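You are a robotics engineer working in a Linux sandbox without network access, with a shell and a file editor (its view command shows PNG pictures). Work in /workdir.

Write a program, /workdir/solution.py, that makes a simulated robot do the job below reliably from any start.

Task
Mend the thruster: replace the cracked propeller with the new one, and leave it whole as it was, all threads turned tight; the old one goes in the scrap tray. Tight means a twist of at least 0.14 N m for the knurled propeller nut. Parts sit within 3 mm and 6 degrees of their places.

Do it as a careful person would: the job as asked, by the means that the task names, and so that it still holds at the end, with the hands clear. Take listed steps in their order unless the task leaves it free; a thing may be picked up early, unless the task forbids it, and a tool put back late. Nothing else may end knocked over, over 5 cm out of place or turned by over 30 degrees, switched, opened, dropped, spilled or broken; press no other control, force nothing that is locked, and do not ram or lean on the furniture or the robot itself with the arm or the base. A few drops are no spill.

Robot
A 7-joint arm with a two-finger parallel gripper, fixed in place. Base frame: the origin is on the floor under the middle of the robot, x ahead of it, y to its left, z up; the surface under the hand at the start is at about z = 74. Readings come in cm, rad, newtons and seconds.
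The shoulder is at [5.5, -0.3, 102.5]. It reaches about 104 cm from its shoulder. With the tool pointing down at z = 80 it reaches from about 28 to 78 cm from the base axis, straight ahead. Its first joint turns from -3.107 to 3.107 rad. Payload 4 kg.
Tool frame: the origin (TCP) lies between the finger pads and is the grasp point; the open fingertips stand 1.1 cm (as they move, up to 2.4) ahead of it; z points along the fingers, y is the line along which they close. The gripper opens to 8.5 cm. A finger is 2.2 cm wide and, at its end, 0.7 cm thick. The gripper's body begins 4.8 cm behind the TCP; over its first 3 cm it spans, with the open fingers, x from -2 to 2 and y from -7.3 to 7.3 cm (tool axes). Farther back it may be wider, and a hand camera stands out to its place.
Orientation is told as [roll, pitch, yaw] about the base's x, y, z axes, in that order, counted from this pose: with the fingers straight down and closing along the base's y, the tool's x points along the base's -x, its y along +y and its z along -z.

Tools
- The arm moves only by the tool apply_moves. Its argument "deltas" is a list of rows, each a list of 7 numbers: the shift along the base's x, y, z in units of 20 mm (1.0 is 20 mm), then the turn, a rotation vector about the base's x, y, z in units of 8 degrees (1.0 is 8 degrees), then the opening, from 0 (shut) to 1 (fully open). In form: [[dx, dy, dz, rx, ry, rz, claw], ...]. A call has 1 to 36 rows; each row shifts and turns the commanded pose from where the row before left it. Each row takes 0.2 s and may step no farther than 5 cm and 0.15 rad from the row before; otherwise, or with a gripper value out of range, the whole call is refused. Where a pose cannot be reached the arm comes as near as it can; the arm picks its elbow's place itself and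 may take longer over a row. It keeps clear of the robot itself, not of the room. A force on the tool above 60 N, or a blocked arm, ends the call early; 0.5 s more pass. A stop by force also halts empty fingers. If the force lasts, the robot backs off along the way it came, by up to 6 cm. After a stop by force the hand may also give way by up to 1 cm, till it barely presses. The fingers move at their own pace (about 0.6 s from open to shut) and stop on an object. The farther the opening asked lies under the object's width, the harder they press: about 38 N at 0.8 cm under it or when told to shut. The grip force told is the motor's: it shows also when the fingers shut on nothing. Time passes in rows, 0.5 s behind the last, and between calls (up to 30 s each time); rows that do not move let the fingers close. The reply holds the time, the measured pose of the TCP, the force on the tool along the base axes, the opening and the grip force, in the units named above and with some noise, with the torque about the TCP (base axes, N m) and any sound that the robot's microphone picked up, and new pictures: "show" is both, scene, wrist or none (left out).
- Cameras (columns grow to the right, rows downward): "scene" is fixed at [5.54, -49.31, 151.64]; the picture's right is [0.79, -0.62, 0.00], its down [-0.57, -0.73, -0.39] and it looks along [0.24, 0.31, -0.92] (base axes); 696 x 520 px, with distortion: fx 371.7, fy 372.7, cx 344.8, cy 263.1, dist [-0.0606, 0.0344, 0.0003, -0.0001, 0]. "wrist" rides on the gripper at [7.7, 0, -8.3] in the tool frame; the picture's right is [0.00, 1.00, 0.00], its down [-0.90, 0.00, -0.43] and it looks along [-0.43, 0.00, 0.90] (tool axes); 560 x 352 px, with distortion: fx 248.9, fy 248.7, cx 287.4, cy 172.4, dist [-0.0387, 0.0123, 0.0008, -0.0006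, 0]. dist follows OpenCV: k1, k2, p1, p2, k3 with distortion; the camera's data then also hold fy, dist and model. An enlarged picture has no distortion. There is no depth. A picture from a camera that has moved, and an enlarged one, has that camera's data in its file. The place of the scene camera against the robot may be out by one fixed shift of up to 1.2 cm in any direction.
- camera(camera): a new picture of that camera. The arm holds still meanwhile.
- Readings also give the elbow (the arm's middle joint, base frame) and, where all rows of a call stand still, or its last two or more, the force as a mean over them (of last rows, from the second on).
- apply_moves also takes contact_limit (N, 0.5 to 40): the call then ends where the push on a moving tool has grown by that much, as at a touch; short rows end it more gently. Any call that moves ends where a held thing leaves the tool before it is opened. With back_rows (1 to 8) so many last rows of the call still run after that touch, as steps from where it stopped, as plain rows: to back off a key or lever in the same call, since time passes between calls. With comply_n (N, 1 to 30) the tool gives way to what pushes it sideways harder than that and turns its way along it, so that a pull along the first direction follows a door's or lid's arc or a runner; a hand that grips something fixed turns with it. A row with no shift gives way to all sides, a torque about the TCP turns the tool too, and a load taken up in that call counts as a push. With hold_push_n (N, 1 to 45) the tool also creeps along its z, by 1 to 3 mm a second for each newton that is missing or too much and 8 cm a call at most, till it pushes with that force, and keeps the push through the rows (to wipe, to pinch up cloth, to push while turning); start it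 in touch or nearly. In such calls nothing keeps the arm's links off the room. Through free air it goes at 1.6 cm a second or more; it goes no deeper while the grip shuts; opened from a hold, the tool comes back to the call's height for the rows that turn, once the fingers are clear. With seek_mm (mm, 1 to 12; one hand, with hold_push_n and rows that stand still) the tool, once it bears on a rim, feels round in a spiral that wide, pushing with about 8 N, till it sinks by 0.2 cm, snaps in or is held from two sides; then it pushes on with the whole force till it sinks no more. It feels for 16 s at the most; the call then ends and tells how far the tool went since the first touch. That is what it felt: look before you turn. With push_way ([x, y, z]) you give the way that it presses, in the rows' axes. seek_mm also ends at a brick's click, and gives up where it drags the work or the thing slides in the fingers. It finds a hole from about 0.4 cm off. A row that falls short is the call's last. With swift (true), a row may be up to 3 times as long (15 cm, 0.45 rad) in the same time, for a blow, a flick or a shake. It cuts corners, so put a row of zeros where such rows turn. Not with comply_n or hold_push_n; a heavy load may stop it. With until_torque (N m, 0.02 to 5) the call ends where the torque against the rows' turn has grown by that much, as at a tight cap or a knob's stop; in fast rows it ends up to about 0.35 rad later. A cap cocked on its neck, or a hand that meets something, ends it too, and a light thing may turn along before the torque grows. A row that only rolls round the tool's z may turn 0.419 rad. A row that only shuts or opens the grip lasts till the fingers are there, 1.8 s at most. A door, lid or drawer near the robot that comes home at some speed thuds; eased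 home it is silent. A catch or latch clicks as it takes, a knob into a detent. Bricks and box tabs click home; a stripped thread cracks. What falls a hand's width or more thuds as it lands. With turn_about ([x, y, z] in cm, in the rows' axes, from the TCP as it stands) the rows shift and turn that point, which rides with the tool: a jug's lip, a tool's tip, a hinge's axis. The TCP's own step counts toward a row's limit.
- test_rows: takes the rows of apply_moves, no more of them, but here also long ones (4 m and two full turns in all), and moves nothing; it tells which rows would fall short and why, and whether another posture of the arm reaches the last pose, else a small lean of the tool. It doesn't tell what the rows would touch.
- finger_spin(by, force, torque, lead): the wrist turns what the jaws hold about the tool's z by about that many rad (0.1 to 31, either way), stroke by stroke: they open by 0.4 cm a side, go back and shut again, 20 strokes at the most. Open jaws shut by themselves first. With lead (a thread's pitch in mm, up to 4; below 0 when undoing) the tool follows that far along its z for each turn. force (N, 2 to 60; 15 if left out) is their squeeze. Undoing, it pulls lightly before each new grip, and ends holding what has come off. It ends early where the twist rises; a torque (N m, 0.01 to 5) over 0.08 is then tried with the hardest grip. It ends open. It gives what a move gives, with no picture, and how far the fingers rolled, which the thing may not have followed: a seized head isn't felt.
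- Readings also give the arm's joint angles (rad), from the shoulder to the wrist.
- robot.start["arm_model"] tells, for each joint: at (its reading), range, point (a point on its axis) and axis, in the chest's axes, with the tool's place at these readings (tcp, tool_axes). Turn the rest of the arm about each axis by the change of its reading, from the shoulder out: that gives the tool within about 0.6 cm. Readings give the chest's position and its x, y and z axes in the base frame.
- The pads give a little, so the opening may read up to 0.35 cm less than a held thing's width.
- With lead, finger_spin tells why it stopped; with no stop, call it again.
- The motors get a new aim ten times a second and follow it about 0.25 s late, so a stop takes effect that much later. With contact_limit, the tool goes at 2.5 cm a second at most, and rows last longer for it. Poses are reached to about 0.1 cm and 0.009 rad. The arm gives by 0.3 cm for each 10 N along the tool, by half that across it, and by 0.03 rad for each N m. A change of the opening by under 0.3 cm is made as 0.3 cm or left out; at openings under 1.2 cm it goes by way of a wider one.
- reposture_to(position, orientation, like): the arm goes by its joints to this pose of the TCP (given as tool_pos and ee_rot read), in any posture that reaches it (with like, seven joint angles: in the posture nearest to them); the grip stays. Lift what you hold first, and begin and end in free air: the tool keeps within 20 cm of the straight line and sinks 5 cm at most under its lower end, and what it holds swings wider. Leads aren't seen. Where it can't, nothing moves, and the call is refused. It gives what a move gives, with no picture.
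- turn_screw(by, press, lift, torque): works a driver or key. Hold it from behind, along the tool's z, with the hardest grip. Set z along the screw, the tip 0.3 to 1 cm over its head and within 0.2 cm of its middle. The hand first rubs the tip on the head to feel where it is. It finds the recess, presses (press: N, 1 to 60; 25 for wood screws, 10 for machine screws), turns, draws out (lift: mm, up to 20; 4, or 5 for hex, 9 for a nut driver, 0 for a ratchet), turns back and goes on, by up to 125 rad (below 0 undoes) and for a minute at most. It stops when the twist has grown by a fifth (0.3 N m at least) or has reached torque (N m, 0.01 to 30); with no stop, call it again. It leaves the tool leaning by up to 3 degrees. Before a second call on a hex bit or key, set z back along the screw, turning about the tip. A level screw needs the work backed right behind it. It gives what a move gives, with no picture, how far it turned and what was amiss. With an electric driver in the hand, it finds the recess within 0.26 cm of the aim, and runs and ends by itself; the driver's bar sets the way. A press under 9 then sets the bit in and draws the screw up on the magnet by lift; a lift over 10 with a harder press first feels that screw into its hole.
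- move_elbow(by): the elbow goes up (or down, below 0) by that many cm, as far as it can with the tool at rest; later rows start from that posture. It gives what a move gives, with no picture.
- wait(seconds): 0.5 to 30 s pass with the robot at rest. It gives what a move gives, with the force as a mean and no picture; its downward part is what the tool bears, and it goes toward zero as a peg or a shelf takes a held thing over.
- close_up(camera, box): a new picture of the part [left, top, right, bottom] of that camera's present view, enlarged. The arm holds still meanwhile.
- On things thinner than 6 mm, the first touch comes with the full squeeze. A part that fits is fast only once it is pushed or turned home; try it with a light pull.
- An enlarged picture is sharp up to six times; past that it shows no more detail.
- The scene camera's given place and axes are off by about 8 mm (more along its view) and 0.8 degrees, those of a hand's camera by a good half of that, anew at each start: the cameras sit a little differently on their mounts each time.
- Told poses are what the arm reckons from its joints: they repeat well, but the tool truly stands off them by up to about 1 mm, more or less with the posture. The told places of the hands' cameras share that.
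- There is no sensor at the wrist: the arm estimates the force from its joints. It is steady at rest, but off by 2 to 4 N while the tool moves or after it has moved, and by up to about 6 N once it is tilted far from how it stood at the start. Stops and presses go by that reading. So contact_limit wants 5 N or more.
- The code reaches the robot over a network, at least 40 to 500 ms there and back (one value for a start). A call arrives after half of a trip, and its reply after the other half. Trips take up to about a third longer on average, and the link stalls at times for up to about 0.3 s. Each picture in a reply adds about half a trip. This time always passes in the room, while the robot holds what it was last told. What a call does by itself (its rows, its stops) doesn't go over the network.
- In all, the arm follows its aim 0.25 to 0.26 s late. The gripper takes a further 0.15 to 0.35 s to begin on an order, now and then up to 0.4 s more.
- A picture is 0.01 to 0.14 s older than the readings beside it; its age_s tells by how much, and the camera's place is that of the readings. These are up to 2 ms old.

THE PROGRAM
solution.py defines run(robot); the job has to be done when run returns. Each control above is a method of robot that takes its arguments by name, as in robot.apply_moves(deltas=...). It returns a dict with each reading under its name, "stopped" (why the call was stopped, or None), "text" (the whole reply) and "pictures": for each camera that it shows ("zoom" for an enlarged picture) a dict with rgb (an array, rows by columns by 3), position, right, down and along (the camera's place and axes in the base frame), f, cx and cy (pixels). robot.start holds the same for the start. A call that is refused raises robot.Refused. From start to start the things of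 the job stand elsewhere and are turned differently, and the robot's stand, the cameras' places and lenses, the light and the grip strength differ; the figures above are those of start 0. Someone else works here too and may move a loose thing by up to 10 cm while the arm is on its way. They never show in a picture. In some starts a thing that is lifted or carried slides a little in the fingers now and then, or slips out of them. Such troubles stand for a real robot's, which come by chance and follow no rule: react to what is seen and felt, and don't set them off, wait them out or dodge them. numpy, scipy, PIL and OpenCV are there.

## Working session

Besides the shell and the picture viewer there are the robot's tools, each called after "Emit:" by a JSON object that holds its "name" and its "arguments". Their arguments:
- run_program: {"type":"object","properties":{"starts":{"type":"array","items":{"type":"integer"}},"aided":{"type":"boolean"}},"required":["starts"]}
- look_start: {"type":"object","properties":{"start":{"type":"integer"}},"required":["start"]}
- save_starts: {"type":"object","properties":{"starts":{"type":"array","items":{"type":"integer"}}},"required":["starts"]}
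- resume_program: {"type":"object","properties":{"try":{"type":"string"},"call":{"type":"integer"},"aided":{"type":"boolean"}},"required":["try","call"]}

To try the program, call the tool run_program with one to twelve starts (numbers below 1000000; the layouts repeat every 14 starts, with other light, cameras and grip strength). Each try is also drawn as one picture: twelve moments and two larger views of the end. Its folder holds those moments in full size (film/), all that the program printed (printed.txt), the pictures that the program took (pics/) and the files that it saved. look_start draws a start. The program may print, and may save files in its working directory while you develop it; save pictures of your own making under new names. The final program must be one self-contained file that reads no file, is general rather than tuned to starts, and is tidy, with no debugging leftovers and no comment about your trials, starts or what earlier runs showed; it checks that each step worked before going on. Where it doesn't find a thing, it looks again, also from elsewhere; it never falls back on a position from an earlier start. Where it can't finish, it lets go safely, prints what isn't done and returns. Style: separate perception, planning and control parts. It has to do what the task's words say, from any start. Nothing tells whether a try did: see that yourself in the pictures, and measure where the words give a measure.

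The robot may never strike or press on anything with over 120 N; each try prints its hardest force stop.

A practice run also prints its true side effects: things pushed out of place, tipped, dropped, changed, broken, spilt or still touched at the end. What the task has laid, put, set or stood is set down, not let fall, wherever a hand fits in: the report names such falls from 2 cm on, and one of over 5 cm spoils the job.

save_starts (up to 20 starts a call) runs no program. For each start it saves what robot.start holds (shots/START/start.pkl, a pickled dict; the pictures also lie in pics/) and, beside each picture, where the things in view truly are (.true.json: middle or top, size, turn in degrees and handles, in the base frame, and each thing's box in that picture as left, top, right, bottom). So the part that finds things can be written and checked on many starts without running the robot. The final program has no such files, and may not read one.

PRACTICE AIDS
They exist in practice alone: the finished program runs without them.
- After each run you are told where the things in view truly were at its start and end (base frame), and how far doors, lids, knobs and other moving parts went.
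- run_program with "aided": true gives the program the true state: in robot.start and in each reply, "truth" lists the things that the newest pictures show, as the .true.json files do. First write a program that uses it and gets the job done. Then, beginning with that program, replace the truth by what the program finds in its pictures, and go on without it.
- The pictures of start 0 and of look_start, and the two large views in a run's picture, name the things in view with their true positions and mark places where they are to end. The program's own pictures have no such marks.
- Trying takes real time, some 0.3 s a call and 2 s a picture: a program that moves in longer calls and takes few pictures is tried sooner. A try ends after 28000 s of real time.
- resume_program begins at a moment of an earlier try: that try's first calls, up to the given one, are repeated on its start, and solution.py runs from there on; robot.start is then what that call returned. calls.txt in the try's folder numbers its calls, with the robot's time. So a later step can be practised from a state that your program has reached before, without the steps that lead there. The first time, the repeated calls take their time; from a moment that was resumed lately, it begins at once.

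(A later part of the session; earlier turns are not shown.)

```bash
cd /workdir && cat src/c_planning.py src/d_control.py
```

```text
# ---------------------------------------------------------------------------
# Planning
# ---------------------------------------------------------------------------

CRUISE = 17.0               # TCP height at which hand and load pass over the whole thruster
LOOKOUT = 31.0              # TCP height at which the hand passes over the instruction boards
BOARD_BEHIND = 13.0         # farther behind the shaft than this the boards may stand
MOST_ROLL = 2.95

# The stand as blocks round its shaft: half length, half width, height.
STAND_BLOCKS = [(6.4, 4.9, 1.05), (6.0, 0.9, 3.4), (2.2, 2.2, 7.0), (0.4, 0.4, SHAFT_TOP)]


class Linkage:
    """What the arm can reach, from its model."""

    def __init__(self, start):
        model = start["arm_model"]
        joints = np.array(model["point"]) @ np.array(start["chest axes"]) + start["chest position"]
        self.shoulder = at(joints[0, :2], joints[1, 2])
        self.reach = distance(joints[1], joints[3]) + distance(joints[3], joints[5]) - 1.2
        self.hand = distance(model["tcp"], model["point"][5])

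    def azimuth(self, point):
        return float(np.arctan2(point[1] - self.shoulder[1], point[0] - self.shoulder[0]))

    def roll(self, point, heading):
        """About the angle of the last joint for this heading; it cannot pass through pi."""
        return wrap(heading - self.azimuth(point))

    def lean(self, position):
        """The least outward lean of the tool that brings the position within reach."""
        leans = np.arange(0, 0.7, 0.005)
        outward = at(unit(self.azimuth(position)), 0)
        wrists = position + self.hand * (np.outer(np.cos(leans), UP) - np.outer(np.sin(leans), outward))
        excess = np.maximum(np.linalg.norm(wrists - self.shoulder, axis=1) - self.reach, 0)
        return float(leans[excess.argmin()])

    def tool_axes(self, position, heading):
        """The tool's axes as columns: pointing down, with as little lean as reach allows."""
        upright = np.array([at(unit(heading), 0), at(unit(heading - np.pi / 2), 0), -UP]).T
        hinge = at(unit(self.azimuth(position) - np.pi / 2), 0)
        return Rotation.from_rotvec(hinge * self.lean(position)).as_matrix() @ upright


def block_points(place, half_length, half_width, height):
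    """The top of a block as points (x, y, height)."""
    along, across = (np.linspace(-half, half, int(half * 5) + 2) for half in (half_length, half_width))
    return at(place.world(np.stack(np.meshgrid(along, across), axis=-1).reshape(-1, 2)), height)


def obstacle_points(stand, places, fitted):
    """Tops of the stand, of the propeller on it and of the loose things at `places`."""
    blocks = [(stand, *block) for block in STAND_BLOCKS]
    blocks += [(stand, *part.outline.max(0), part.seat + part.height) for part in fitted]
    blocks += [(place, *thing.outline.max(0), thing.height) for thing, place in places.items()]
    return np.vstack([block_points(*block) for block in blocks])


def hand_clearance(obstacles, hand, opening, tips):
    """Least gap between the obstacles and the hand, with its fingertips at the height `tips`."""
    half = opening / 2
    blocks = np.array([             # x from, x to, |y| from, |y| to, underside above the tips
        [-1.1, 1.1, half, half + 0.72, 0.0],
        [-0.8, 0.8, half, half + 1.35, 0.6],
        [-1.5, 1.5, half, half + 2.2, 2.9],
        [-2.0, 2.0, 0.0, half + 4.0, 4.5],
        [-2.0, 2.0, 0.0, 7.3, 6.2],
        [-4.0, 4.0, 0.0, 7.3, 10.0],
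        [2.0, 11.0, 0.0, 3.0, 7.5]])[:, :, None]
    x, y = hand.local(obstacles[:, :2]).T
    gaps = [blocks[:, 0] - x, x - blocks[:, 1], blocks[:, 2] - np.abs(y), np.abs(y) - blocks[:, 3],
            tips + blocks[:, 4] - obstacles[:, 2]]
    return float(np.max(gaps, axis=0).min())


@dataclass
class Grasp:
    along: float            # from the part's middle to the TCP, along the heading
    heading: float
    width: float

    def hand(self, place):
        return Place(place.xy + self.along * unit(self.heading), self.heading)


def plan_grasp(part, place, height, obstacles, linkage, fence, usual):
    """The handiest grasp with room for the hand; a hemmed-in propeller is taken by a blade."""
    if part.has_blades:
        grasps = [Grasp(along, place.angle + flip, 2 * np.interp(abs(along), *HALF_BLADE.T))
                  for along in (0, 4, -4, 5, -5, 6, -6, 7, -7) for flip in (0, np.pi)]
    else:
        grasps = [Grasp(0, usual + turn, 2 * part.radius) for turn in np.arange(24) * np.pi / 12]

    def cost(grasp):
        hand = grasp.hand(place)
        room = hand_clearance(obstacles, hand, grasp.width + 1.0, height + HOLD - FINGERTIPS)
        camera_beyond = fence.local(hand.world([11.0, 0.0]))[0]
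        return (30 * max(0.25 - room, 0) + abs(grasp.along) + 0.3 * max(camera_beyond, 0)
                + 0.2 * abs(wrap(grasp.heading - usual))
                + 50 * (abs(linkage.roll(hand.xy, grasp.heading)) > MOST_ROLL))

    return min(grasps, key=cost)


def plan_free_spot(points, room, footprint, heading, obstacles, stand, fence):
    """The spot nearest the stand with bare table round a footprint (given from the TCP), or None."""
    scale = 1 / distance(points[0, 0], points[0, 1])
    least = room
    for shift in turned(footprint, heading) * scale:
        moved = cv2.warpAffine(room, np.c_[np.eye(2), -shift], room.shape[::-1])
        least = np.minimum(least, moved)
    in_front = fence.local(points)[..., 0] < -BOARD_BEHIND
    for margin in (3.5, 2.5):
        spots = points[(least > margin) & in_front]
        for xy in spots[np.argsort(np.linalg.norm(spots - stand.xy, axis=1))][::9]:
            if hand_clearance(obstacles, Place(xy, heading), 5.0, 0.0) > 1.5:
                return xy
    return None


def search_offsets(rings):
    """The middle, then points on rings round it: (radius, count) each."""
    return [np.zeros(2)] + [radius * unit(2 * np.pi * step / count)
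                            for radius, count in rings for step in range(count)]


# ---------------------------------------------------------------------------
# Control
# ---------------------------------------------------------------------------

HOME_AXES = np.diag([-1.0, 1.0, -1.0])


class Unfinished(Exception):
    """A step cannot be done."""


class Setback(Exception):
    """A step went wrong in a way that looking and trying again may mend."""


class Dropped(Setback):
    """The held part has left the fingers."""


class Arm:
    """Moves the tool to absolute poses, keeping track of what the motors were told."""

    def __init__(self, robot):
        self.robot = robot
        self.reading = robot.start
        self.linkage = Linkage(robot.start)
        self.opening = FULL_OPENING
        self.held_width = None
        self.sounds = []
        self.aim, self.aim_axes = self.position, self.axes

    @property
    def position(self):
        return np.array(self.reading["tool_pos"], float)

    @property
    def axes(self):
        return Rotation.from_euler("xyz", self.reading["ee_rot"]).as_matrix() @ HOME_AXES

    @property
    def heading(self):
        return float(np.arctan2(self.aim_axes[1, 0], self.aim_axes[0, 0]))

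    def send(self, rows, **options):
        """Runs rows of (shift, turn); returns whether they ran to their end."""
        deltas = [[*map(float, shift / 2), *map(float, np.degrees(turn) / 8),
                   self.opening / FULL_OPENING] for shift, turn in rows]
        self.reading = self.robot.apply_moves(deltas=deltas, **options)
        self.sounds += [line for line in self.reading["text"].splitlines() if line.startswith("heard")]
        return not self.reading["stopped"] and "out of reach" not in self.reading["text"]

    def path_to(self, goal, heading):
        """The straight way to a pose, as a function of the share gone, and its whole turn."""
        start, start_axes, linkage = self.aim, self.aim_axes, self.linkage
        last_joint = self.reading["joint angles"][-1]
        roll = last_joint + wrap(linkage.roll(start, self.heading) - last_joint)
        twist = 0.0 if heading is None else (
            linkage.roll(goal, heading) - roll + wrap(linkage.azimuth(goal) - linkage.azimuth(start)))
        goal_axes = linkage.tool_axes(goal, self.heading if heading is None else heading)

        def twisted(share):
            return start_axes @ Rotation.from_rotvec(-UP * twist * share).as_matrix()

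        tilt = Rotation.from_matrix(goal_axes @ twisted(1).T).as_rotvec()

        def pose(share):
            return (start + (goal - start) * share,
                    Rotation.from_rotvec(tilt * share).as_matrix() @ twisted(share))

        return pose, abs(twist) + np.linalg.norm(tilt)

    def move(self, goal, heading=None, step=2.5, limit=None):
        """Goes straight to a pose; with a force limit, returns whether it touched something."""
        start, goal = self.aim, np.array(goal, float)
        pose, turn = self.path_to(goal, heading)
        count = int(max(distance(goal, start) / step, turn / 0.13)) + 1
        poses = [pose(share) for share in np.linspace(0, 1, count + 1)]
        rows = [(there - here, Rotation.from_matrix(new @ old.T).as_rotvec())
                for (here, old), (there, new) in zip(poses, poses[1:])]
        options = {"contact_limit": limit} if limit else {}
        if all(self.send(rows[first:first + 36], **options) for first in range(0, count, 36)):
            self.aim, self.aim_axes = poses[-1]
            self.check_load()
            return False
        if limit and "force" in (self.reading["stopped"] or ""):
            way = goal - start
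            self.aim, self.aim_axes = pose(np.clip((self.position - start) @ way / (way @ way), 0, 1))
            self.check_load()
            return True
        self.aim, self.aim_axes = self.position, self.axes
        self.pause()
        self.check_load()
        raise Setback("the arm was stopped on its way")

    def move_z(self, z, step=2.5, limit=None):
        return self.move(at(self.aim[:2], z), step=step, limit=limit)

    def pause(self):
        self.send([(np.zeros(3), np.zeros(3))] * 2)

    def settle(self, goal, heading=None):
        """Arrives at a pose from straight above, and again while it is missed sideways."""
        for _ in range(3):
            self.move(goal + 0.6 * UP, heading)
            self.move(goal, step=0.2)
            error = at((self.position - goal)[:2], 0)
            if np.linalg.norm(error) < 0.05:
                break
            self.aim = self.aim + 0.7 * error

    def set_opening(self, width):
        self.held_width = None
        self.opening = float(np.clip(width, 0, FULL_OPENING))
        self.send([(np.zeros(3), np.zeros(3))])

    def grip(self, width):
        """Shuts the fingers; returns whether they hold something of about that width."""
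        self.set_opening(0)
        if -0.5 < self.reading["width"] - width < 0.3:
            self.held_width = self.reading["width"]
        return self.held_width is not None

    def check_load(self):
        if self.held_width is not None and self.reading["width"] < 0.4 * self.held_width:
            self.held_width = None
            raise Dropped("it left the fingers")

    def spin(self, **options):
        """Turns what is between the fingers; returns why that stopped, or an empty text."""
        self.held_width = None
        self.reading = self.robot.finger_spin(**options)
        self.aim, self.aim_axes = self.position, self.axes
        self.opening = self.reading["width"]
        return self.reading["stopped"] or ""

    def take_plain_posture(self, roll):
        """Brings the elbow up and the wrist to this roll, with the tool staying in place."""
        position = self.position
        azimuth = self.linkage.azimuth(position)
        axes = self.linkage.tool_axes(position, azimuth + roll)
        try:
            self.reading = self.robot.reposture_to(
                position=position.tolist(),
                orientation=Rotation.from_matrix(axes @ HOME_AXES).as_euler("xyz").tolist(),
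                like=[azimuth, 0.2, 0.0, 1.4, 0.0, 1.5, roll])
        except self.robot.Refused:
            return
        self.aim, self.aim_axes = self.position, self.axes


class Eye:
    """Takes pictures with the wrist camera."""

    def __init__(self, robot, arm):
        self.robot, self.arm = robot, arm
        self.mount = np.zeros(6)
        picture = robot.start["pictures"]["wrist"]
        self.white = table_white(picture)
        self.lens = dict(picture)
        self.seat = (picture["position"] - arm.position) @ arm.axes
        self.sight = np.array([picture[axis] for axis in ("right", "down", "along")]) @ arm.axes

    def look(self):
        view = View(self.robot.camera(camera="wrist")["pictures"]["wrist"], None, self.mount)
        self.white = view.white
        return view

    def close_up(self, point, half):
        """An enlarged picture that reaches at least `half` cm round a point."""
        right, down, along = self.sight @ self.arm.axes.T
        origin = self.arm.position + self.arm.axes @ self.seat
        self.lens.update(position=origin, right=right, down=down, along=along)
        whole = View(self.lens, self.white, self.mount)
        size = np.array(whole.rgb.shape[1::-1])
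        box = size * np.clip(2 * half * whole.focal[1] / distance(origin, point) / size[1], 1 / 6, 1)
        corner = np.clip(whole.project(point) - box / 2, 0, size - box)
        reply = self.robot.close_up(camera="wrist", box=[int(v) for v in (*corner, *(corner + box))])
        return View(reply["pictures"]["zoom"], self.white, self.mount)
```

```bash
cd /workdir && cat src/e_job.py; cat dev/spy.py; cat dev/lg.sh
```

```text
# ---------------------------------------------------------------------------
# The job
# ---------------------------------------------------------------------------

SURE = 0.5                  # least score at which a thing counts as found
TRIES = 6
TOUCH = 5.0                 # N
SNAP_PUSHES = (22.0, 28.0, 35.0)
TIGHT = 0.3                 # N m: twice what is asked, as the wrist reads it only to 0.1
NUT_REST = NUT.seat + THREAD_LENGTH
# Views of the stand: swings of the wrist, offset (backward, sideways), height.
SURVEY_POSES = [(2, (-6, 4), 24), (2, (0, 0), CRUISE), (1, (0, 0), CRUISE),
                (1, (-5, 0), 22), (0, (-6, -4), 24), (0, (0, 0), CRUISE)]


class Job:
    """The steps of the repair, and what is known of the bench meanwhile."""

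    def __init__(self, robot):
        self.robot = robot
        self.arm = Arm(robot)
        self.eye = Eye(robot, self.arm)
        self.linkage = self.arm.linkage
        self.table = TABLE_ROUGHLY
        self.stand = None           # the shaft's place; its angle is the heading for work there
        self.fence = None           # the line behind which the boards may stand
        self.fitted = [OLD_PROPELLER, WASHER, NUT, CONE]
        self.places = {}            # where the loose things were last seen
        self.in_hand = None
        self.grasp = None

    # -- getting about ------------------------------------------------------

    def travel(self, xy, heading=None, height=CRUISE):
        """Goes up, across at cruising height or above, and to the height asked."""
        arm, z = self.arm, self.table + height
        if arm.aim[2] < self.table + CRUISE - 0.5:
            arm.move_z(self.table + CRUISE, step=1.5)
        arm.move(at(xy, max(z, self.table + CRUISE)), self.stand.angle if heading is None else heading)
        if height < CRUISE:
            arm.move_z(z, step=1.5)

    def obstacles(self, but=None):
        places = {thing: place for thing, place in self.places.items() if thing is not but}
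        return obstacle_points(self.stand, places, self.fitted)

    def feel_down(self, expected, limit=TOUCH, beyond=0.8):
        """Lowers the tool to a touch that is expected at that z; returns its z, or None."""
        arm = self.arm
        while True:
            if arm.aim[2] > expected + 1.2 and arm.move_z(expected + 1.0, step=0.35, limit=limit + 2):
                first = arm.position[2]
            elif arm.move_z(expected - beyond, step=0.15, limit=limit):
                first = arm.position[2]
            else:
                return None
            if first < expected + 0.15:
                return first
            arm.move_z(first + 0.2)
            if arm.move_z(first - 0.7, step=0.15, limit=limit) and arm.position[2] > first - 0.15:
                return arm.position[2]
            if arm.aim[2] < expected - beyond + 0.1:
                return None

    # -- finding things -----------------------------------------------------

    def find_thruster(self):
        """Finds the stand in one picture and confirms it in another, taken from elsewhere."""
        arm, linkage = self.arm, self.linkage
        bench = Region(linkage.shoulder[:2], linkage.reach + 20)
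        views = [View(picture) for picture in self.robot.start["pictures"].values()]
        first = linkage.azimuth(arm.position)
        side = np.copysign(np.pi / 2, linkage.roll(arm.position, arm.heading))
        arm.take_plain_posture(side)

        def look_towards(azimuth, radius):
            turn = wrap(azimuth - linkage.azimuth(arm.aim))
            for bearing in azimuth - np.linspace(turn, 0, int(abs(turn) / 0.8) + 2)[1:]:
                xy = linkage.shoulder[:2] + radius * unit(bearing)
                arm.move(at(xy, self.table + LOOKOUT), bearing + side)
            return self.eye.look()

        for sweep in (0.0, 0.5, -0.5, 1.0, -1.0, 1.5, -1.5, None):
            guesses = [stand for view in views for stand in find_stands(view, bench, self.table)]
            for guess in sorted(guesses, key=lambda stand: -stand.score)[:3]:
                view = look_towards(linkage.azimuth(guess.xy), 48.0)
                for stand in find_stands(view, Region(guess.xy, 12.0), self.table):
                    if len(find_screws(view, stand, self.table + PLATE.height)) >= 2:
                        return stand
            if sweep is not None:
                views = [look_towards(first + sweep, 42.0)]
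        raise Unfinished("the thruster was not found")

    def adopt_stand(self, stand):
        """Takes the stand's long way as the working heading, on the side handier for the wrist."""
        azimuth = self.linkage.azimuth(stand.xy)
        if self.stand is None:
            self.stand = Place(stand.xy, azimuth + wrap(stand.angle - azimuth, np.pi))
        else:
            self.stand = stand
        back = azimuth + wrap(stand.angle + np.pi / 2 - azimuth, np.pi)
        self.fence = Place(stand.xy + BOARD_BEHIND * unit(back), back)

    def survey(self):
        """Finds the thruster and the table's level, and calibrates the camera on the thruster."""
        self.adopt_stand(self.find_thruster())
        swing = np.copysign(1.3, self.linkage.roll(self.stand.xy, self.stand.angle))
        for attempt in range(3):
            overviews, close_ups = [], []
            for turns, aside, height in SURVEY_POSES:
                self.travel(self.stand.xy + turned(aside, self.fence.angle),
                            self.stand.angle - turns * swing, height + attempt)
                overviews.append(self.eye.look())
                close_ups.append(self.eye.close_up(at(self.stand.xy, self.table + 11.5), 2.8))
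            self.touch_table()
            result = calibrate(overviews, close_ups, self.stand, self.table)
            if result:
                break
        else:
            raise Unfinished("the pictures of the thruster do not agree")
        self.eye.mount = result[0]
        self.adopt_stand(result[1])
        region = Region(self.stand.xy, 32.0, self.fence)
        for thing in (TRAY, NEW_PROPELLER):
            fits = [find_widely(view.remount(self.eye.mount), thing, region, self.table)
                    for view in (overviews[0], overviews[3], overviews[4])]
            best = max(fits, key=lambda fit: fit.score)
            if best.score > SURE / 2:
                self.places[thing] = best

    def touch_table(self):
        self.arm.set_opening(2.0)
        self.travel(self.free_spot(np.zeros((1, 2))), height=FINGERTIPS + 2.5)
        z = self.feel_down(self.table + FINGERTIPS, beyond=2.0)
        if z is None:
            raise Unfinished("the table was not felt")
        self.table = z - FINGERTIPS
        self.arm.move_z(self.table + CRUISE)
        self.arm.set_opening(FULL_OPENING)

    def free_spot(self, footprint):
        """Looks for bare table near the stand: from where the hand is, then from higher up."""
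        front = self.stand.xy - 14 * unit(self.fence.angle)
        for height in (None, CRUISE + 4, LOOKOUT):
            if height:
                self.travel(front, height=height)
            points, room = free_space(self.eye.look(), front, self.table, 26.0)
            spot = plan_free_spot(points, room, footprint, self.stand.angle,
                                  self.obstacles(), self.stand, self.fence)
            if spot is not None:
                return spot
        raise Unfinished("there is no free place on the table")

    def ground(self, xy):
        """The height of what a loose part at xy lies on."""
        if self.stand.covers(PLATE, xy):
            return PLATE.height
        if TRAY in self.places and self.places[TRAY].covers(TRAY, xy):
            return TRAY_FLOOR
        return 0.0

    def sight(self, view, thing, near, radius):
        """The thing in a whole picture, on whatever it lies, or None."""
        place = find_widely(view, thing, Region(near, radius, self.fence), self.table)
        if thing is not TRAY and self.ground(place.xy):
            level = self.table + self.ground(place.xy)
            place = find_widely(view, thing, Region(place.xy, 2.0), level)
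        return place if place.score > SURE else None

    def look_over(self, xy, height):
        """A picture from above xy, or from as near to that as the boards allow."""
        beyond = max(self.fence.local(xy)[0] + 5.0, 0)
        self.travel(xy - beyond * unit(self.fence.angle), height=height)
        return self.eye.look()

    def locate(self, thing):
        """Looks where a loose thing was last seen, then all round, until it is seen from above."""
        last = self.places[thing].xy if thing in self.places else self.stand.xy
        for offset in search_offsets([(10.0, 4), (20.0, 6)]):
            near = last + turned(offset, self.stand.angle)
            for _ in range(3):
                place = self.sight(self.look_over(near, CRUISE + 3), thing, near, 18.0)
                if place is None:
                    break
                if distance(place.xy, near) < 2.5:
                    self.places[thing] = place
                    return place
                near = place.xy
        raise Unfinished(f"the {thing.name} was not found")

    def see_closely(self, part, near, z):
        """The part with its underside at z, in a close-up, or None."""
        view = self.eye.close_up(at(near, z + 0.6 * part.height), part.radius + 1.4)
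        place = find_closely(view, part, near, z)
        return place if place.score > SURE else None

    # -- handling parts -----------------------------------------------------

    def close_on(self, part, grasp):
        if not self.arm.grip(grasp.width):
            self.arm.set_opening(grasp.width + 1.0)
            raise Setback(f"the fingers missed the {part.name}")
        self.in_hand, self.grasp = part, grasp
        self.places.pop(part, None)

    def let_go(self):
        """Opens the fingers a little and lifts them clear."""
        self.arm.set_opening(self.grasp.width + 1.0)
        self.in_hand = None
        self.arm.move_z(self.arm.aim[2] + 2.5, step=0.6)
        self.arm.move_z(self.table + CRUISE)

    def reach_round(self, xy, height, heading):
        """Brings the open fingers down round a part that lies at this height."""
        z = self.table + height + HOLD
        self.arm.settle(at(xy, max(z + 1.0, self.arm.aim[2] - 0.6)), heading)
        if self.arm.move_z(z, step=0.3, limit=TOUCH + 1) and self.arm.position[2] > z + 0.2:
            raise Setback("the fingers met something on their way down")

    def pick_up(self, part):
        """Picks a loose part up by its round body."""
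        place = self.locate(part)
        height = self.ground(place.xy)
        grasp = plan_grasp(part, place, height, self.obstacles(part), self.linkage,
                           self.fence, self.stand.angle)
        self.arm.set_opening(grasp.width + 1.0)
        self.travel(grasp.hand(place).xy, grasp.heading)
        hover = self.table + height + part.height + FINGERTIPS + 2.0
        if self.arm.move_z(hover, step=0.5, limit=TOUCH + 3):
            raise Setback("the hand met something on its way down")
        if part is not OLD_PROPELLER:
            place = self.see_closely(part, place.xy, self.table + height)
            if place is None:
                raise Setback(f"the {part.name} is no longer there")
        self.reach_round(grasp.hand(place).xy, height, grasp.heading)
        self.close_on(part, grasp)
        leaning = self.linkage.lean(self.arm.aim) > 0.02
        self.arm.move_z(self.arm.aim[2] + 2.0, step=0.5)
        if grasp.along or leaning:
            self.park()
            self.pick_up(part)

    def park(self):
        """Sets the held part down on a free spot."""
        part, shift = self.in_hand, np.array([-self.grasp.along, 0.0])
        footprint = shift + np.linspace(-1, 1, 5)[:, None] * [part.outline[:, 0].max(), 0]
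        if self.arm.aim[2] < self.table + CRUISE - 0.5:
            self.travel(self.arm.aim[:2])
        self.travel(self.free_spot(footprint), height=HOLD + 4.0)
        z = self.feel_down(self.table + HOLD)
        if z is None or z > self.table + HOLD + 1.5:
            raise Setback(f"the {part.name} did not come to rest on the table")
        self.places[part] = Place(self.arm.position[:2] + turned(shift, self.arm.heading),
                                  self.arm.heading)
        self.let_go()

    def take_off(self, part):
        """Takes the topmost part off the shaft."""
        arm, grasp = self.arm, Grasp(0, self.stand.angle, 2 * part.radius)
        arm.set_opening(grasp.width + 1.0)
        self.travel(self.stand.xy, height=part.seat + part.height + FINGERTIPS + 1.5)
        self.reach_round(self.stand.xy, part.seat, self.stand.angle)
        if part is NUT:
            self.unscrew()
        self.close_on(part, grasp)
        self.fitted.remove(part)
        arm.move_z(self.table + SHAFT_TOP + HOLD + 0.8, step=0.3)
        self.travel(self.stand.xy)

    def recentre(self, lowest, highest):
        """Puts the open fingers squarely round the nut again."""
        z = np.clip(self.arm.position[2] - self.table - HOLD, lowest, highest) + self.table + HOLD
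        self.arm.move(at(self.stand.xy, z), self.stand.angle)

    def unscrew(self):
        for _ in range(TRIES):
            if "come off" in self.arm.spin(by=-4 * np.pi, force=30, lead=-10 * THREAD_PITCH):
                return
            self.recentre(NUT.seat, NUT_REST)
        raise Unfinished("the nut does not come off")

    def put_on(self):
        """Slides the held part down the shaft, feeling round the tip if it does not go on."""
        arm, part = self.arm, self.in_hand
        above = self.table + SHAFT_TOP + HOLD + 1.0
        rest = self.table + HOLD + (NUT_REST if part is NUT else part.seat)
        self.travel(self.stand.xy)
        for nudge in search_offsets([(0.12, 6), (0.24, 10)]):
            seen = self.see_closely(part, arm.position[:2], arm.position[2] - HOLD)
            if seen is None:
                raise Setback(f"the {part.name} sits badly in the fingers")
            xy = self.stand.xy - (seen.xy - arm.position[:2]) + turned(nudge, self.stand.angle)
            arm.settle(at(xy, above))
            z = self.feel_down(rest, limit=TOUCH + 2)
            if z is not None and z < rest + 0.5:
                self.fitted.append(part)
                return
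            arm.move_z(above, step=0.4)
        raise Setback(f"the {part.name} does not go on the shaft")

    def check_seated(self, part):
        self.travel(self.stand.xy)
        view = self.eye.close_up(at(self.stand.xy, self.table + part.seat + 0.6 * part.height), 3.0)
        place = find_closely(view, part, self.stand.xy, self.table + part.seat)
        if place.score < SURE / 2 or distance(place.xy, self.stand.xy) > 0.15:
            raise Unfinished(f"the {part.name} is not seen in its seat")

    # -- the steps ----------------------------------------------------------

    def bring(self, part, deliver):
        """Fetches a part from wherever it is and delivers it, starting afresh after a setback."""
        for _ in range(TRIES):
            try:
                if self.in_hand is not None:
                    self.park()
                if part in self.fitted:
                    self.take_off(part)
                else:
                    self.pick_up(part)
                deliver()
                return
            except Setback as setback:
                print(f"{part.name}: {setback}; looking again")
                if isinstance(setback, Dropped):
                    self.places[self.in_hand] = Place(self.arm.position[:2])
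                    self.in_hand = None
        raise Unfinished(f"the {part.name} could not be brought to its place")

    def scrap(self):
        """Lays the held propeller lengthwise in the tray, and sees that it lies there."""
        tray = self.locate(TRAY)
        azimuth = self.linkage.azimuth(tray.xy)
        heading = azimuth + wrap(tray.angle - azimuth, np.pi)
        self.travel(tray.xy, heading, TRAY.height + HOLD + 2.5)
        floor = self.table + TRAY_FLOOR + HOLD
        z = self.feel_down(floor)
        if z is None or z > floor + 1.5:
            raise Setback("it did not reach the tray's floor")
        self.places[OLD_PROPELLER] = Place(tray.xy, tray.angle)
        self.let_go()
        self.arm.set_opening(FULL_OPENING)
        tray, propeller = self.locate(TRAY), self.locate(OLD_PROPELLER)
        if not all(tray.covers(TRAY, tip) for tip in propeller.world([[8.9, 0], [-8.9, 0]])):
            raise Setback("it does not lie in the tray")

    def fit_propeller(self):
        """Seats the held propeller and turns it to lie along the stand, as the old one did."""
        self.put_on()
        for _ in range(3):
            self.let_go()
            self.check_seated(NEW_PROPELLER)
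            blades = find_widely(self.eye.look(), NEW_PROPELLER, Region(self.stand.xy, 1.0),
                                 self.table + NEW_PROPELLER.seat)
            askew = wrap(blades.angle - self.stand.angle, np.pi)
            if abs(askew) < 0.04:
                return
            self.travel(self.stand.xy, self.stand.angle + askew, SHAFT_TOP + HOLD)
            self.reach_round(self.stand.xy, NEW_PROPELLER.seat, self.stand.angle + askew)
            self.close_on(NEW_PROPELLER, self.grasp)
            self.arm.move(self.arm.aim, self.stand.angle)
        raise Unfinished("the new propeller lies askew")

    def fit_washer(self):
        self.put_on()
        self.let_go()
        self.check_seated(WASHER)

    def fit_nut(self):
        """Runs the nut down its thread until a second try no longer turns it."""
        self.put_on()
        self.in_hand = None
        for _ in range(TRIES + 2):
            stop = self.arm.spin(by=4 * np.pi, force=15, torque=TIGHT, lead=10 * THREAD_PITCH)
            tight = "torque" in stop and abs(self.arm.reading["fingers rolled"]) < 0.3
            if tight:
                break
            self.recentre(NUT.seat, NUT_REST)
        else:
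            raise Unfinished("the nut does not come tight")
        self.let_go()
        self.check_seated(NUT)

    def fit_cone(self):
        """Puts the cone on the shaft's tip and pushes it home."""
        self.arm.sounds.clear()
        self.put_on()
        for push in SNAP_PUSHES:
            self.arm.move_z(self.arm.aim[2] - 3.0, step=0.15, limit=push)
            if "snap" in " ".join(self.arm.sounds):
                break
        else:
            raise Unfinished("the cone does not snap home")
        self.let_go()
        self.check_seated(CONE)

    def steps(self):
        return [
            ("find the thruster", self.survey),
            ("take the cone off", lambda: self.bring(CONE, self.park)),
            ("unscrew the nut", lambda: self.bring(NUT, self.park)),
            ("take the washer off", lambda: self.bring(WASHER, self.park)),
            ("scrap the cracked propeller", lambda: self.bring(OLD_PROPELLER, self.scrap)),
            ("fit the new propeller", lambda: self.bring(NEW_PROPELLER, self.fit_propeller)),
            ("put the washer back", lambda: self.bring(WASHER, self.fit_washer)),
            ("tighten the nut", lambda: self.bring(NUT, self.fit_nut)),
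            ("put the cone back", lambda: self.bring(CONE, self.fit_cone)),
        ]

    def withdraw(self):
        """Sets down whatever is still held, and takes the hand clear."""
        if self.stand is None:
            return
        if self.in_hand is not None:
            self.park()
        self.travel(self.stand.xy - 12 * unit(self.fence.angle), height=CRUISE + 8)
        self.arm.set_opening(FULL_OPENING)


def run(robot):
    job = Job(robot)
    steps = job.steps()
    for number, (name, step) in enumerate(steps):
        try:
            step()
        except (Unfinished, Setback, robot.Refused) as trouble:
            print(f"Stopped: {trouble}. Not done: {', '.join(name for name, _ in steps[number:])}.")
            break
        print(f"Done: {name}")
    try:
        job.withdraw()
    except (Unfinished, Setback, robot.Refused) as trouble:
        print(f"The hand could not withdraw: {trouble}")


# ======================= DEV ONLY =======================
import traceback as _tb, inspect as _insp
_log = open('log.txt', 'a', buffering=1)
def _L(*a): print(*a, file=_log)
np.set_printoptions(precision=3, suppress=True, linewidth=200)
class _Spy:
    def __init__(s, r): s._r = r; s.start = r.start; s.Refused = r.Refused; s.n = 0; s.last = r.start; s.seen = {}
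    def __getattr__(s, name):
        f = getattr(s._r, name)
        def call(**k):
            s.n += 1
            st = [fr.function for fr in _insp.stack(0)[1:9] if fr.function not in ('send', '<genexpr>', '<lambda>', 'move_z', 'run', '_run0', 'w', 'bring', '<module>')]
            try: r = f(**k)
            except s.Refused as e: _L(s.n, name, 'REFUSED', e); raise
            kk = {a: b for a, b in k.items() if a not in ('deltas', 'camera')}
            if 'tool_pos' in r:
                s.last = r
                extra = [l for l in r['text'].split('\n') if not l.startswith(('t:', 'tool_pos', 'ee_rot', 'ft_force', 'wrist_torque', 'width', 'grip_force', 'joint', 'elbow', 'chest', 'mean force', 'stopped'))]
                _L(s.n, '<'.join(st[:3]), kk or '', 't', r['t'], r['tool_pos'], r['ee_rot'], 'F', r['ft_force'], 'w', r['width'], 'j3,7', r['joint angles'][2], r['joint angles'][6], r['stopped'] or '', '|'.join(extra))
            else: _L(s.n, '<'.join(st[:3]), name, kk or '')
            for t in r.get('truth', []):
                if 'centre' in t or 'top' in t:
                    v = (t.get('centre', t.get('top')), t.get('yaw'), t.get('tilt'))
                    if s.seen.get(t['name']) != v and r.get('pictures'):
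                        s.seen[t['name']] = v
                        _L('      TRUE', t['name'], *v, 'rel', np.round(np.array(v[0]) - s.last['tool_pos'], 2))
            return r
        return call
def _trace(name):
    f = globals()[name]
    def w(*a, **k):
        r = f(*a, **k)
        _L('      ', name, [x.name for x in a if isinstance(x, Thing)], r)
        return r
    globals()[name] = w
for _n in ('find_widely', 'find_closely', 'calibrate', 'plan_grasp', 'plan_free_spot'): _trace(_n)
_run0 = run
def run(robot):
    try: _run0(_Spy(robot))
    except Exception: _L(_tb.format_exc()); print(_tb.format_exc()[-600:])
#!/bin/bash
# lg.sh rundir from to : compact log
grep -v "TRUE.*\(damper\|cradle\|leaflet\|mailer\|label\|plate\|tray\)" $1/log.txt | awk -v a=$2 -v b=$3 '/^[0-9]+ /{n=$1} n>=a && n<=b' | sed -e 's/np.float64//g; s/stopped in row \([0-9]*\): the force on the tool changed.*only to[^|]*/TOUCH/; s/stopped in row \([0-9]*\): the force on the tool changed[^|]*\(heard.*\)\?/TOUCH\1 \2/; s/Place(xy=array//; s/\(\.[0-9][0-9][0-9]\)[0-9]*/\1/g; s/contact_limit/cl/; s/ j3,7 / j /; s/  */ /g' | cut -c1-${4:-200}
```

Emit:
{"name": "run_program", "arguments": {"starts": [10,11,5,6,8,1,2,4], "aided": true}}

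```text
start 10: the program ran to its end; ended at 777 s after 218 calls; force stops 0; side effects: none; picture: runs/018_start10/film.png
truly, at the start (base frame, cm): new propeller middle [42.0, -42.0, 74.5], turned -103.0 degrees; blue clamp washer middle [34.5, -55.7, 82.5], turned -135.0 degrees; knurled propeller nut middle [34.5, -55.7, 83.6], turned -135.0 degrees; yellow spinner cone middle [34.5, -55.7, 85.6], turned -135.0 degrees; cracked propeller middle [34.5, -55.7, 81.5], turned -135.0 degrees; scrap tray top [21.8, -73.9, 74.4], turned -51.0 degrees
truly, at the end (base frame, cm): new propeller middle [34.5, -55.8, 81.5], turned -135.0 degrees; blue clamp washer middle [34.6, -55.7, 82.5], turned -135.0 degrees; knurled propeller nut middle [34.5, -55.7, 83.6], turned -137.0 degrees; yellow spinner cone middle [26.1, -48.3, 75.3], turned -135.0 degrees; cracked propeller middle [21.8, -74.1, 74.9], turned -50.0 degrees; scrap tray top [21.8, -73.9, 74.4], turned -51.0 degrees; scrap tray middle [21.8, -73.9, 75.2], turned -51.0 degrees; thruster leaflet middle [54.6, -64.2, 87.3], turned -132.0 degrees; blue rubber damper middle [5.9, -74.5, 75.3], turned -135.0 degrees; blue rubber damper middle [10.1, -78.7, 75.3], turned -135.0 degrees
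truly, parts that move: teal mailer right inner wall turns from 90 (shut) to 0 (open) degrees: 0 at the start, 0 to 0 on the way, 0 at the end
Done: find the thruster
Done: take the cone off
Done: unscrew the nut
Done: take the washer off
Done: scrap the cracked propeller
Done: fit the new propeller
Done: put the washer back
Stopped: the nut does not come tight. Not done: tighten the nut, put the cone back.

start 11: the program ran to its end; ended at 816 s after 224 calls; force stops 0; side effects: none; picture: runs/018_start11/film.png
truly, at the start (base frame, cm): new propeller middle [56.4, 1.0, 74.5], turned -176.0 degrees; blue clamp washer middle [58.8, -10.0, 82.5], turned -90.0 degrees; knurled propeller nut middle [58.8, -10.0, 83.6], turned -90.0 degrees; yellow spinner cone middle [58.8, -10.0, 85.6], turned -90.0 degrees; cracked propeller middle [58.8, -10.0, 81.5], turned -90.0 degrees; scrap tray top [51.4, -22.5, 74.4], turned -30.0 degrees
truly, at the end (base frame, cm): new propeller middle [58.8, -10.0, 81.5], turned 90.0 degrees; blue clamp washer middle [58.8, -10.0, 82.5], turned -90.0 degrees; knurled propeller nut middle [58.8, -10.0, 83.6], turned -92.0 degrees; yellow spinner cone middle [47.8, -7.4, 75.3], turned -90.0 degrees; cracked propeller middle [51.3, -22.7, 74.9], turned -30.0 degrees; scrap tray top [51.4, -22.5, 74.4], turned -30.0 degrees; scrap tray middle [51.4, -22.5, 75.2], turned -30.0 degrees; blue rubber damper middle [51.8, -43.5, 75.3], turned -90.0 degrees; blue rubber damper middle [57.8, -43.5, 75.3], turned -90.0 degrees; thruster leaflet middle [85.6, 0.6, 87.3], turned -91.0 degrees
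Done: find the thruster
Done: take the cone off
Done: unscrew the nut
Done: take the washer off
Done: scrap the cracked propeller
new propeller: the new propeller is no longer there; looking again
Done: fit the new propeller
Done: put the washer back
Stopped: the nut does not come tight. Not done: tighten the nut, put the cone back.

start 5: the program ran to its end; ended at 627 s after 262 calls; force stops 0; side effects: none; picture: runs/018_start5/film.png
truly, at the start (base frame, cm): new propeller middle [26.7, -64.8, 74.5], turned 81.0 degrees; knurled propeller nut middle [10.0, -58.8, 83.6], turned 180.0 degrees; yellow spinner cone middle [10.0, -58.8, 85.6], turned -180.0 degrees; cracked propeller middle [10.0, -58.8, 81.5], turned 180.0 degrees; scrap tray top [-0.8, -58.0, 74.4], turned -91.0 degrees; blue rubber damper middle [-23.5, -51.8, 75.3], turned -180.0 degrees; blue rubber damper middle [-29.5, -51.8, 75.3], turned 180.0 degrees; blue rubber damper middle [-23.5, -57.8, 75.3], turned -180.0 degrees; scrap tray middle [-0.8, -58.0, 75.2], turned -91.0 degrees; blue rubber damper middle [-29.5, -57.8, 75.3], turned 180.0 degrees
truly, at the end (base frame, cm): new propeller middle [7.1, -34.9, 74.5], turned 0.0 degrees; blue clamp washer middle [5.7, -41.3, 74.4], turned -180.0 degrees; knurled propeller nut middle [17.0, -48.5, 74.6], turned -67.0 degrees; yellow spinner cone middle [10.3, -47.8, 75.3], turned -180.0 degrees; cracked propeller middle [-0.8, -58.1, 74.9], turned 90.0 degrees; scrap tray top [-0.8, -58.0, 74.4], turned -91.0 degrees; scrap tray middle [-0.8, -58.0, 75.2], turned -91.0 degrees; blue rubber damper middle [-23.5, -51.8, 75.3], turned -180.0 degrees; thruster leaflet middle [13.9, -86.0, 87.3], turned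 178.0 degrees; blue rubber damper middle [-23.5, -57.8, 75.3], turned -180.0 degrees
Done: find the thruster
Done: take the cone off
Done: unscrew the nut
Done: take the washer off
Done: scrap the cracked propeller
new propeller: it left the fingers; looking again
new propeller: the new propeller sits badly in the fingers; looking again
new propeller: the new propeller sits badly in the fingers; looking again
new propeller: the new propeller sits badly in the fingers; looking again
new propeller: the new propeller sits badly in the fingers; looking again
new propeller: the new propeller sits badly in the fingers; looking again
Stopped: the new propeller could not be brought to its place. Not done: fit the new propeller, put the washer back, tighten the nut, put the cone back.

start 6: the program ran to its end; ended at 512 s after 185 calls; force stops 0; side effects: none; picture: runs/018_start6/film.png
truly, at the start (base frame, cm): new propeller middle [37.8, -53.8, 74.5], turned -43.0 degrees; knurled propeller nut middle [31.0, -59.3, 83.6], turned -135.0 degrees; yellow spinner cone middle [31.0, -59.3, 85.6], turned -135.0 degrees; cracked propeller middle [31.0, -59.3, 81.5], turned -135.0 degrees; scrap tray top [16.2, -71.6, 74.4], turned -39.0 degrees
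truly, at the end (base frame, cm): new propeller middle [37.0, -54.6, 75.0], turned -54.0 degrees; blue clamp washer middle [19.6, -50.8, 74.4], turned -135.0 degrees; knurled propeller nut middle [19.3, -56.3, 74.6], turned -137.0 degrees; yellow spinner cone middle [24.7, -49.9, 75.3], turned -135.0 degrees; scrap tray middle [16.2, -71.6, 75.2], turned -39.0 degrees; thruster leaflet middle [48.2, -80.4, 87.3], turned -129.0 degrees
Done: find the thruster
Done: take the cone off
Done: unscrew the nut
Done: take the washer off
Done: scrap the cracked propeller
new propeller: the fingers missed the new propeller; looking again
new propeller: the fingers missed the new propeller; looking again
new propeller: the fingers missed the new propeller; looking again
new propeller: the new propeller is no longer there; looking again
new propeller: the new propeller is no longer there; looking again
new propeller: the new propeller is no longer there; looking again
Stopped: the new propeller could not be brought to its place. Not done: fit the new propeller, put the washer back, tighten the nut, put the cone back.

start 8: the program ran to its end; ended at 853 s after 214 calls; force stops 0; side effects: none; picture: runs/018_start8/film.png
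truly, at the start (base frame, cm): new propeller middle [43.8, -30.8, 74.5], turned -117.0 degrees; blue clamp washer middle [34.5, -55.7, 82.5], turned -135.0 degrees; knurled propeller nut middle [34.5, -55.7, 83.6], turned -135.0 degrees; yellow spinner cone middle [34.5, -55.7, 85.6], turned -135.0 degrees; cracked propeller middle [34.5, -55.7, 81.5], turned -135.0 degrees; scrap tray top [17.2, -72.5, 74.4], turned -41.0 degrees; blue rubber damper middle [5.9, -74.5, 75.3], turned -135.0 degrees; scrap tray middle [17.2, -72.5, 75.2], turned -41.0 degrees
truly, at the end (base frame, cm): new propeller middle [34.6, -55.8, 81.5], turned -135.0 degrees; blue clamp washer middle [34.6, -55.7, 82.5], turned -135.0 degrees; knurled propeller nut middle [34.5, -55.7, 83.6], turned -138.0 degrees; yellow spinner cone middle [26.0, -48.0, 75.3], turned -135.0 degrees; cracked propeller middle [17.0, -72.7, 74.9], turned -41.0 degrees; scrap tray top [17.2, -72.5, 74.4], turned -41.0 degrees; scrap tray middle [17.2, -72.5, 75.2], turned -41.0 degrees; thruster leaflet middle [57.4, -66.2, 87.3], turned -150.0 degrees; blue rubber damper middle [5.9, -74.5, 75.3], turned -135.0 degrees; blue rubber damper middle [10.1, -78.7, 75.3], turned -135.0 degrees
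truly, parts that move: teal mailer right inner wall turns from 90 (shut) to 0 (open) degrees: 0 at the start, 0 to 0 on the way, 0 at the end; teal mailer right wall top turns from 90 (shut) to 0 (open) degrees: 0 at the start, 0 to 0 on the way, 0 at the end; teal mailer right front ear turns from 90 (shut) to 0 (open) degrees: -0 at the start, -0 to -0 on the way, -0 at the end; teal mailer right outer wall turns from 90 (shut) to 0 (open) degrees: -0 at the start, -0 to -0 on the way, -0 at the end; teal mailer right back ear turns from 90 (shut) to 0 (open) degrees: 0 at the start, 0 to 0 on the way, 0 at the end
Done: find the thruster
Done: take the cone off
Done: unscrew the nut
Done: take the washer off
Done: scrap the cracked propeller
Done: fit the new propeller
Done: put the washer back
Stopped: the nut does not come tight. Not done: tighten the nut, put the cone back.

start 1: the program ran to its end; ended at 658 s after 298 calls; force stops 0; side effects: none; picture: runs/018_start1/film.png
truly, at the start (base frame, cm): new propeller middle [18.9, -50.4, 74.5], turned 30.0 degrees; blue clamp washer middle [23.9, -59.3, 82.5], turned -135.0 degrees; knurled propeller nut middle [23.9, -59.3, 83.6], turned -135.0 degrees; yellow spinner cone middle [23.9, -59.3, 85.6], turned -135.0 degrees; cracked propeller middle [23.9, -59.3, 81.5], turned -135.0 degrees; scrap tray top [7.7, -72.9, 74.4], turned -55.0 degrees; address label middle [58.7, -30.5, 81.5], turned -135.0 degrees; label feeder middle [61.9, -33.7, 77.7], turned -135.0 degrees
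truly, at the end (base frame, cm): new propeller middle [23.8, -59.3, 81.5], turned 44.0 degrees; blue clamp washer middle [16.5, -50.8, 74.4], turned -135.0 degrees; knurled propeller nut middle [10.2, -47.4, 74.6], turned -158.0 degrees; yellow spinner cone middle [15.4, -44.1, 75.3], turned -135.0 degrees; cracked propeller middle [7.6, -73.0, 74.9], turned -54.0 degrees; scrap tray top [7.7, -72.9, 74.4], turned -55.0 degrees; scrap tray middle [7.7, -72.9, 75.2], turned -55.0 degrees; blue rubber damper middle [-4.8, -78.0, 75.3], turned -135.0 degrees; thruster leaflet middle [44.4, -78.2, 87.3], turned -134.0 degrees; blue rubber damper middle [-0.5, -82.2, 75.3], turned -135.0 degrees
Done: find the thruster
Done: take the cone off
Done: unscrew the nut
Done: take the washer off
Done: scrap the cracked propeller
Done: fit the new propeller
washer: the washer sits badly in the fingers; looking again
washer: the washer sits badly in the fingers; looking again
washer: the washer sits badly in the fingers; looking again
washer: the washer sits badly in the fingers; looking again
washer: the washer sits badly in the fingers; looking again
washer: the washer sits badly in the fingers; looking again
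Stopped: the washer could not be brought to its place. Not done: put the washer back, tighten the nut, put the cone back.

start 2: the program ran to its end; ended at 756 s after 214 calls; force stops 0; side effects: none; picture: runs/018_start2/film.png
truly, at the start (base frame, cm): new propeller middle [38.2, 47.5, 74.5], turned 88.0 degrees; blue clamp washer middle [55.7, 41.6, 82.5], turned -45.0 degrees; knurled propeller nut middle [55.7, 41.6, 83.6], turned -45.0 degrees; yellow spinner cone middle [55.7, 41.6, 85.6], turned -45.0 degrees; cracked propeller middle [55.7, 41.6, 81.5], turned -45.0 degrees; scrap tray top [58.1, 23.8, 74.4], turned 17.0 degrees
truly, at the end (base frame, cm): new propeller middle [55.8, 41.5, 81.5], turned 135.0 degrees; blue clamp washer middle [55.8, 41.6, 82.5], turned -45.0 degrees; knurled propeller nut middle [55.7, 41.6, 83.6], turned -48.0 degrees; yellow spinner cone middle [49.1, 32.7, 75.3], turned -45.0 degrees; cracked propeller middle [58.2, 23.9, 74.9], turned 17.0 degrees; scrap tray top [58.1, 23.8, 74.4], turned 17.0 degrees; scrap tray middle [58.1, 23.8, 75.2], turned 17.0 degrees; blue rubber damper middle [74.5, 12.9, 75.3], turned -45.0 degrees; thruster leaflet middle [71.1, 65.1, 87.3], turned -40.0 degrees; blue rubber damper middle [78.7, 17.2, 75.3], turned -45.0 degrees
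truly, parts that move: teal mailer right inner wall turns from 90 (shut) to 0 (open) degrees: 0 at the start, 0 to 0 on the way, 0 at the end
Done: find the thruster
Done: take the cone off
Done: unscrew the nut
Done: take the washer off
Done: scrap the cracked propeller
Done: fit the new propeller
Done: put the washer back
Stopped: the nut does not come tight. Not done: tighten the nut, put the cone back.

start 4: the program ran to its end; ended at 832 s after 216 calls; force stops 0; side effects: none; picture: runs/018_start4/film.png
truly, at the start (base frame, cm): new propeller middle [45.9, -52.5, 74.5], turned 74.0 degrees; blue clamp washer middle [34.5, -55.7, 82.5], turned -135.0 degrees; knurled propeller nut middle [34.5, -55.7, 83.6], turned -135.0 degrees; yellow spinner cone middle [34.5, -55.7, 85.6], turned -135.0 degrees; cracked propeller middle [34.5, -55.7, 81.5], turned -135.0 degrees; scrap tray top [17.1, -61.0, 74.4], turned -49.0 degrees; scrap tray middle [17.1, -61.0, 75.2], turned -49.0 degrees
truly, at the end (base frame, cm): new propeller middle [34.5, -55.7, 81.5], turned 44.0 degrees; blue clamp washer middle [34.5, -55.7, 82.5], turned -135.0 degrees; knurled propeller nut middle [34.5, -55.7, 83.6], turned -137.0 degrees; yellow spinner cone middle [27.2, -47.3, 75.3], turned -135.0 degrees; cracked propeller middle [17.1, -61.1, 74.9], turned -49.0 degrees; scrap tray top [17.1, -61.0, 74.4], turned -49.0 degrees; scrap tray middle [17.1, -61.0, 75.2], turned -49.0 degrees; blue rubber damper middle [5.9, -74.5, 75.3], turned -135.0 degrees; thruster leaflet middle [57.3, -71.8, 87.3], turned -138.0 degrees; blue rubber damper middle [10.1, -78.7, 75.3], turned -135.0 degrees
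Done: find the thruster
Done: take the cone off
Done: unscrew the nut
Done: take the washer off
Done: scrap the cracked propeller
Done: fit the new propeller
Done: put the washer back
Stopped: the nut does not come tight. Not done: tighten the nut, put the cone back.
```

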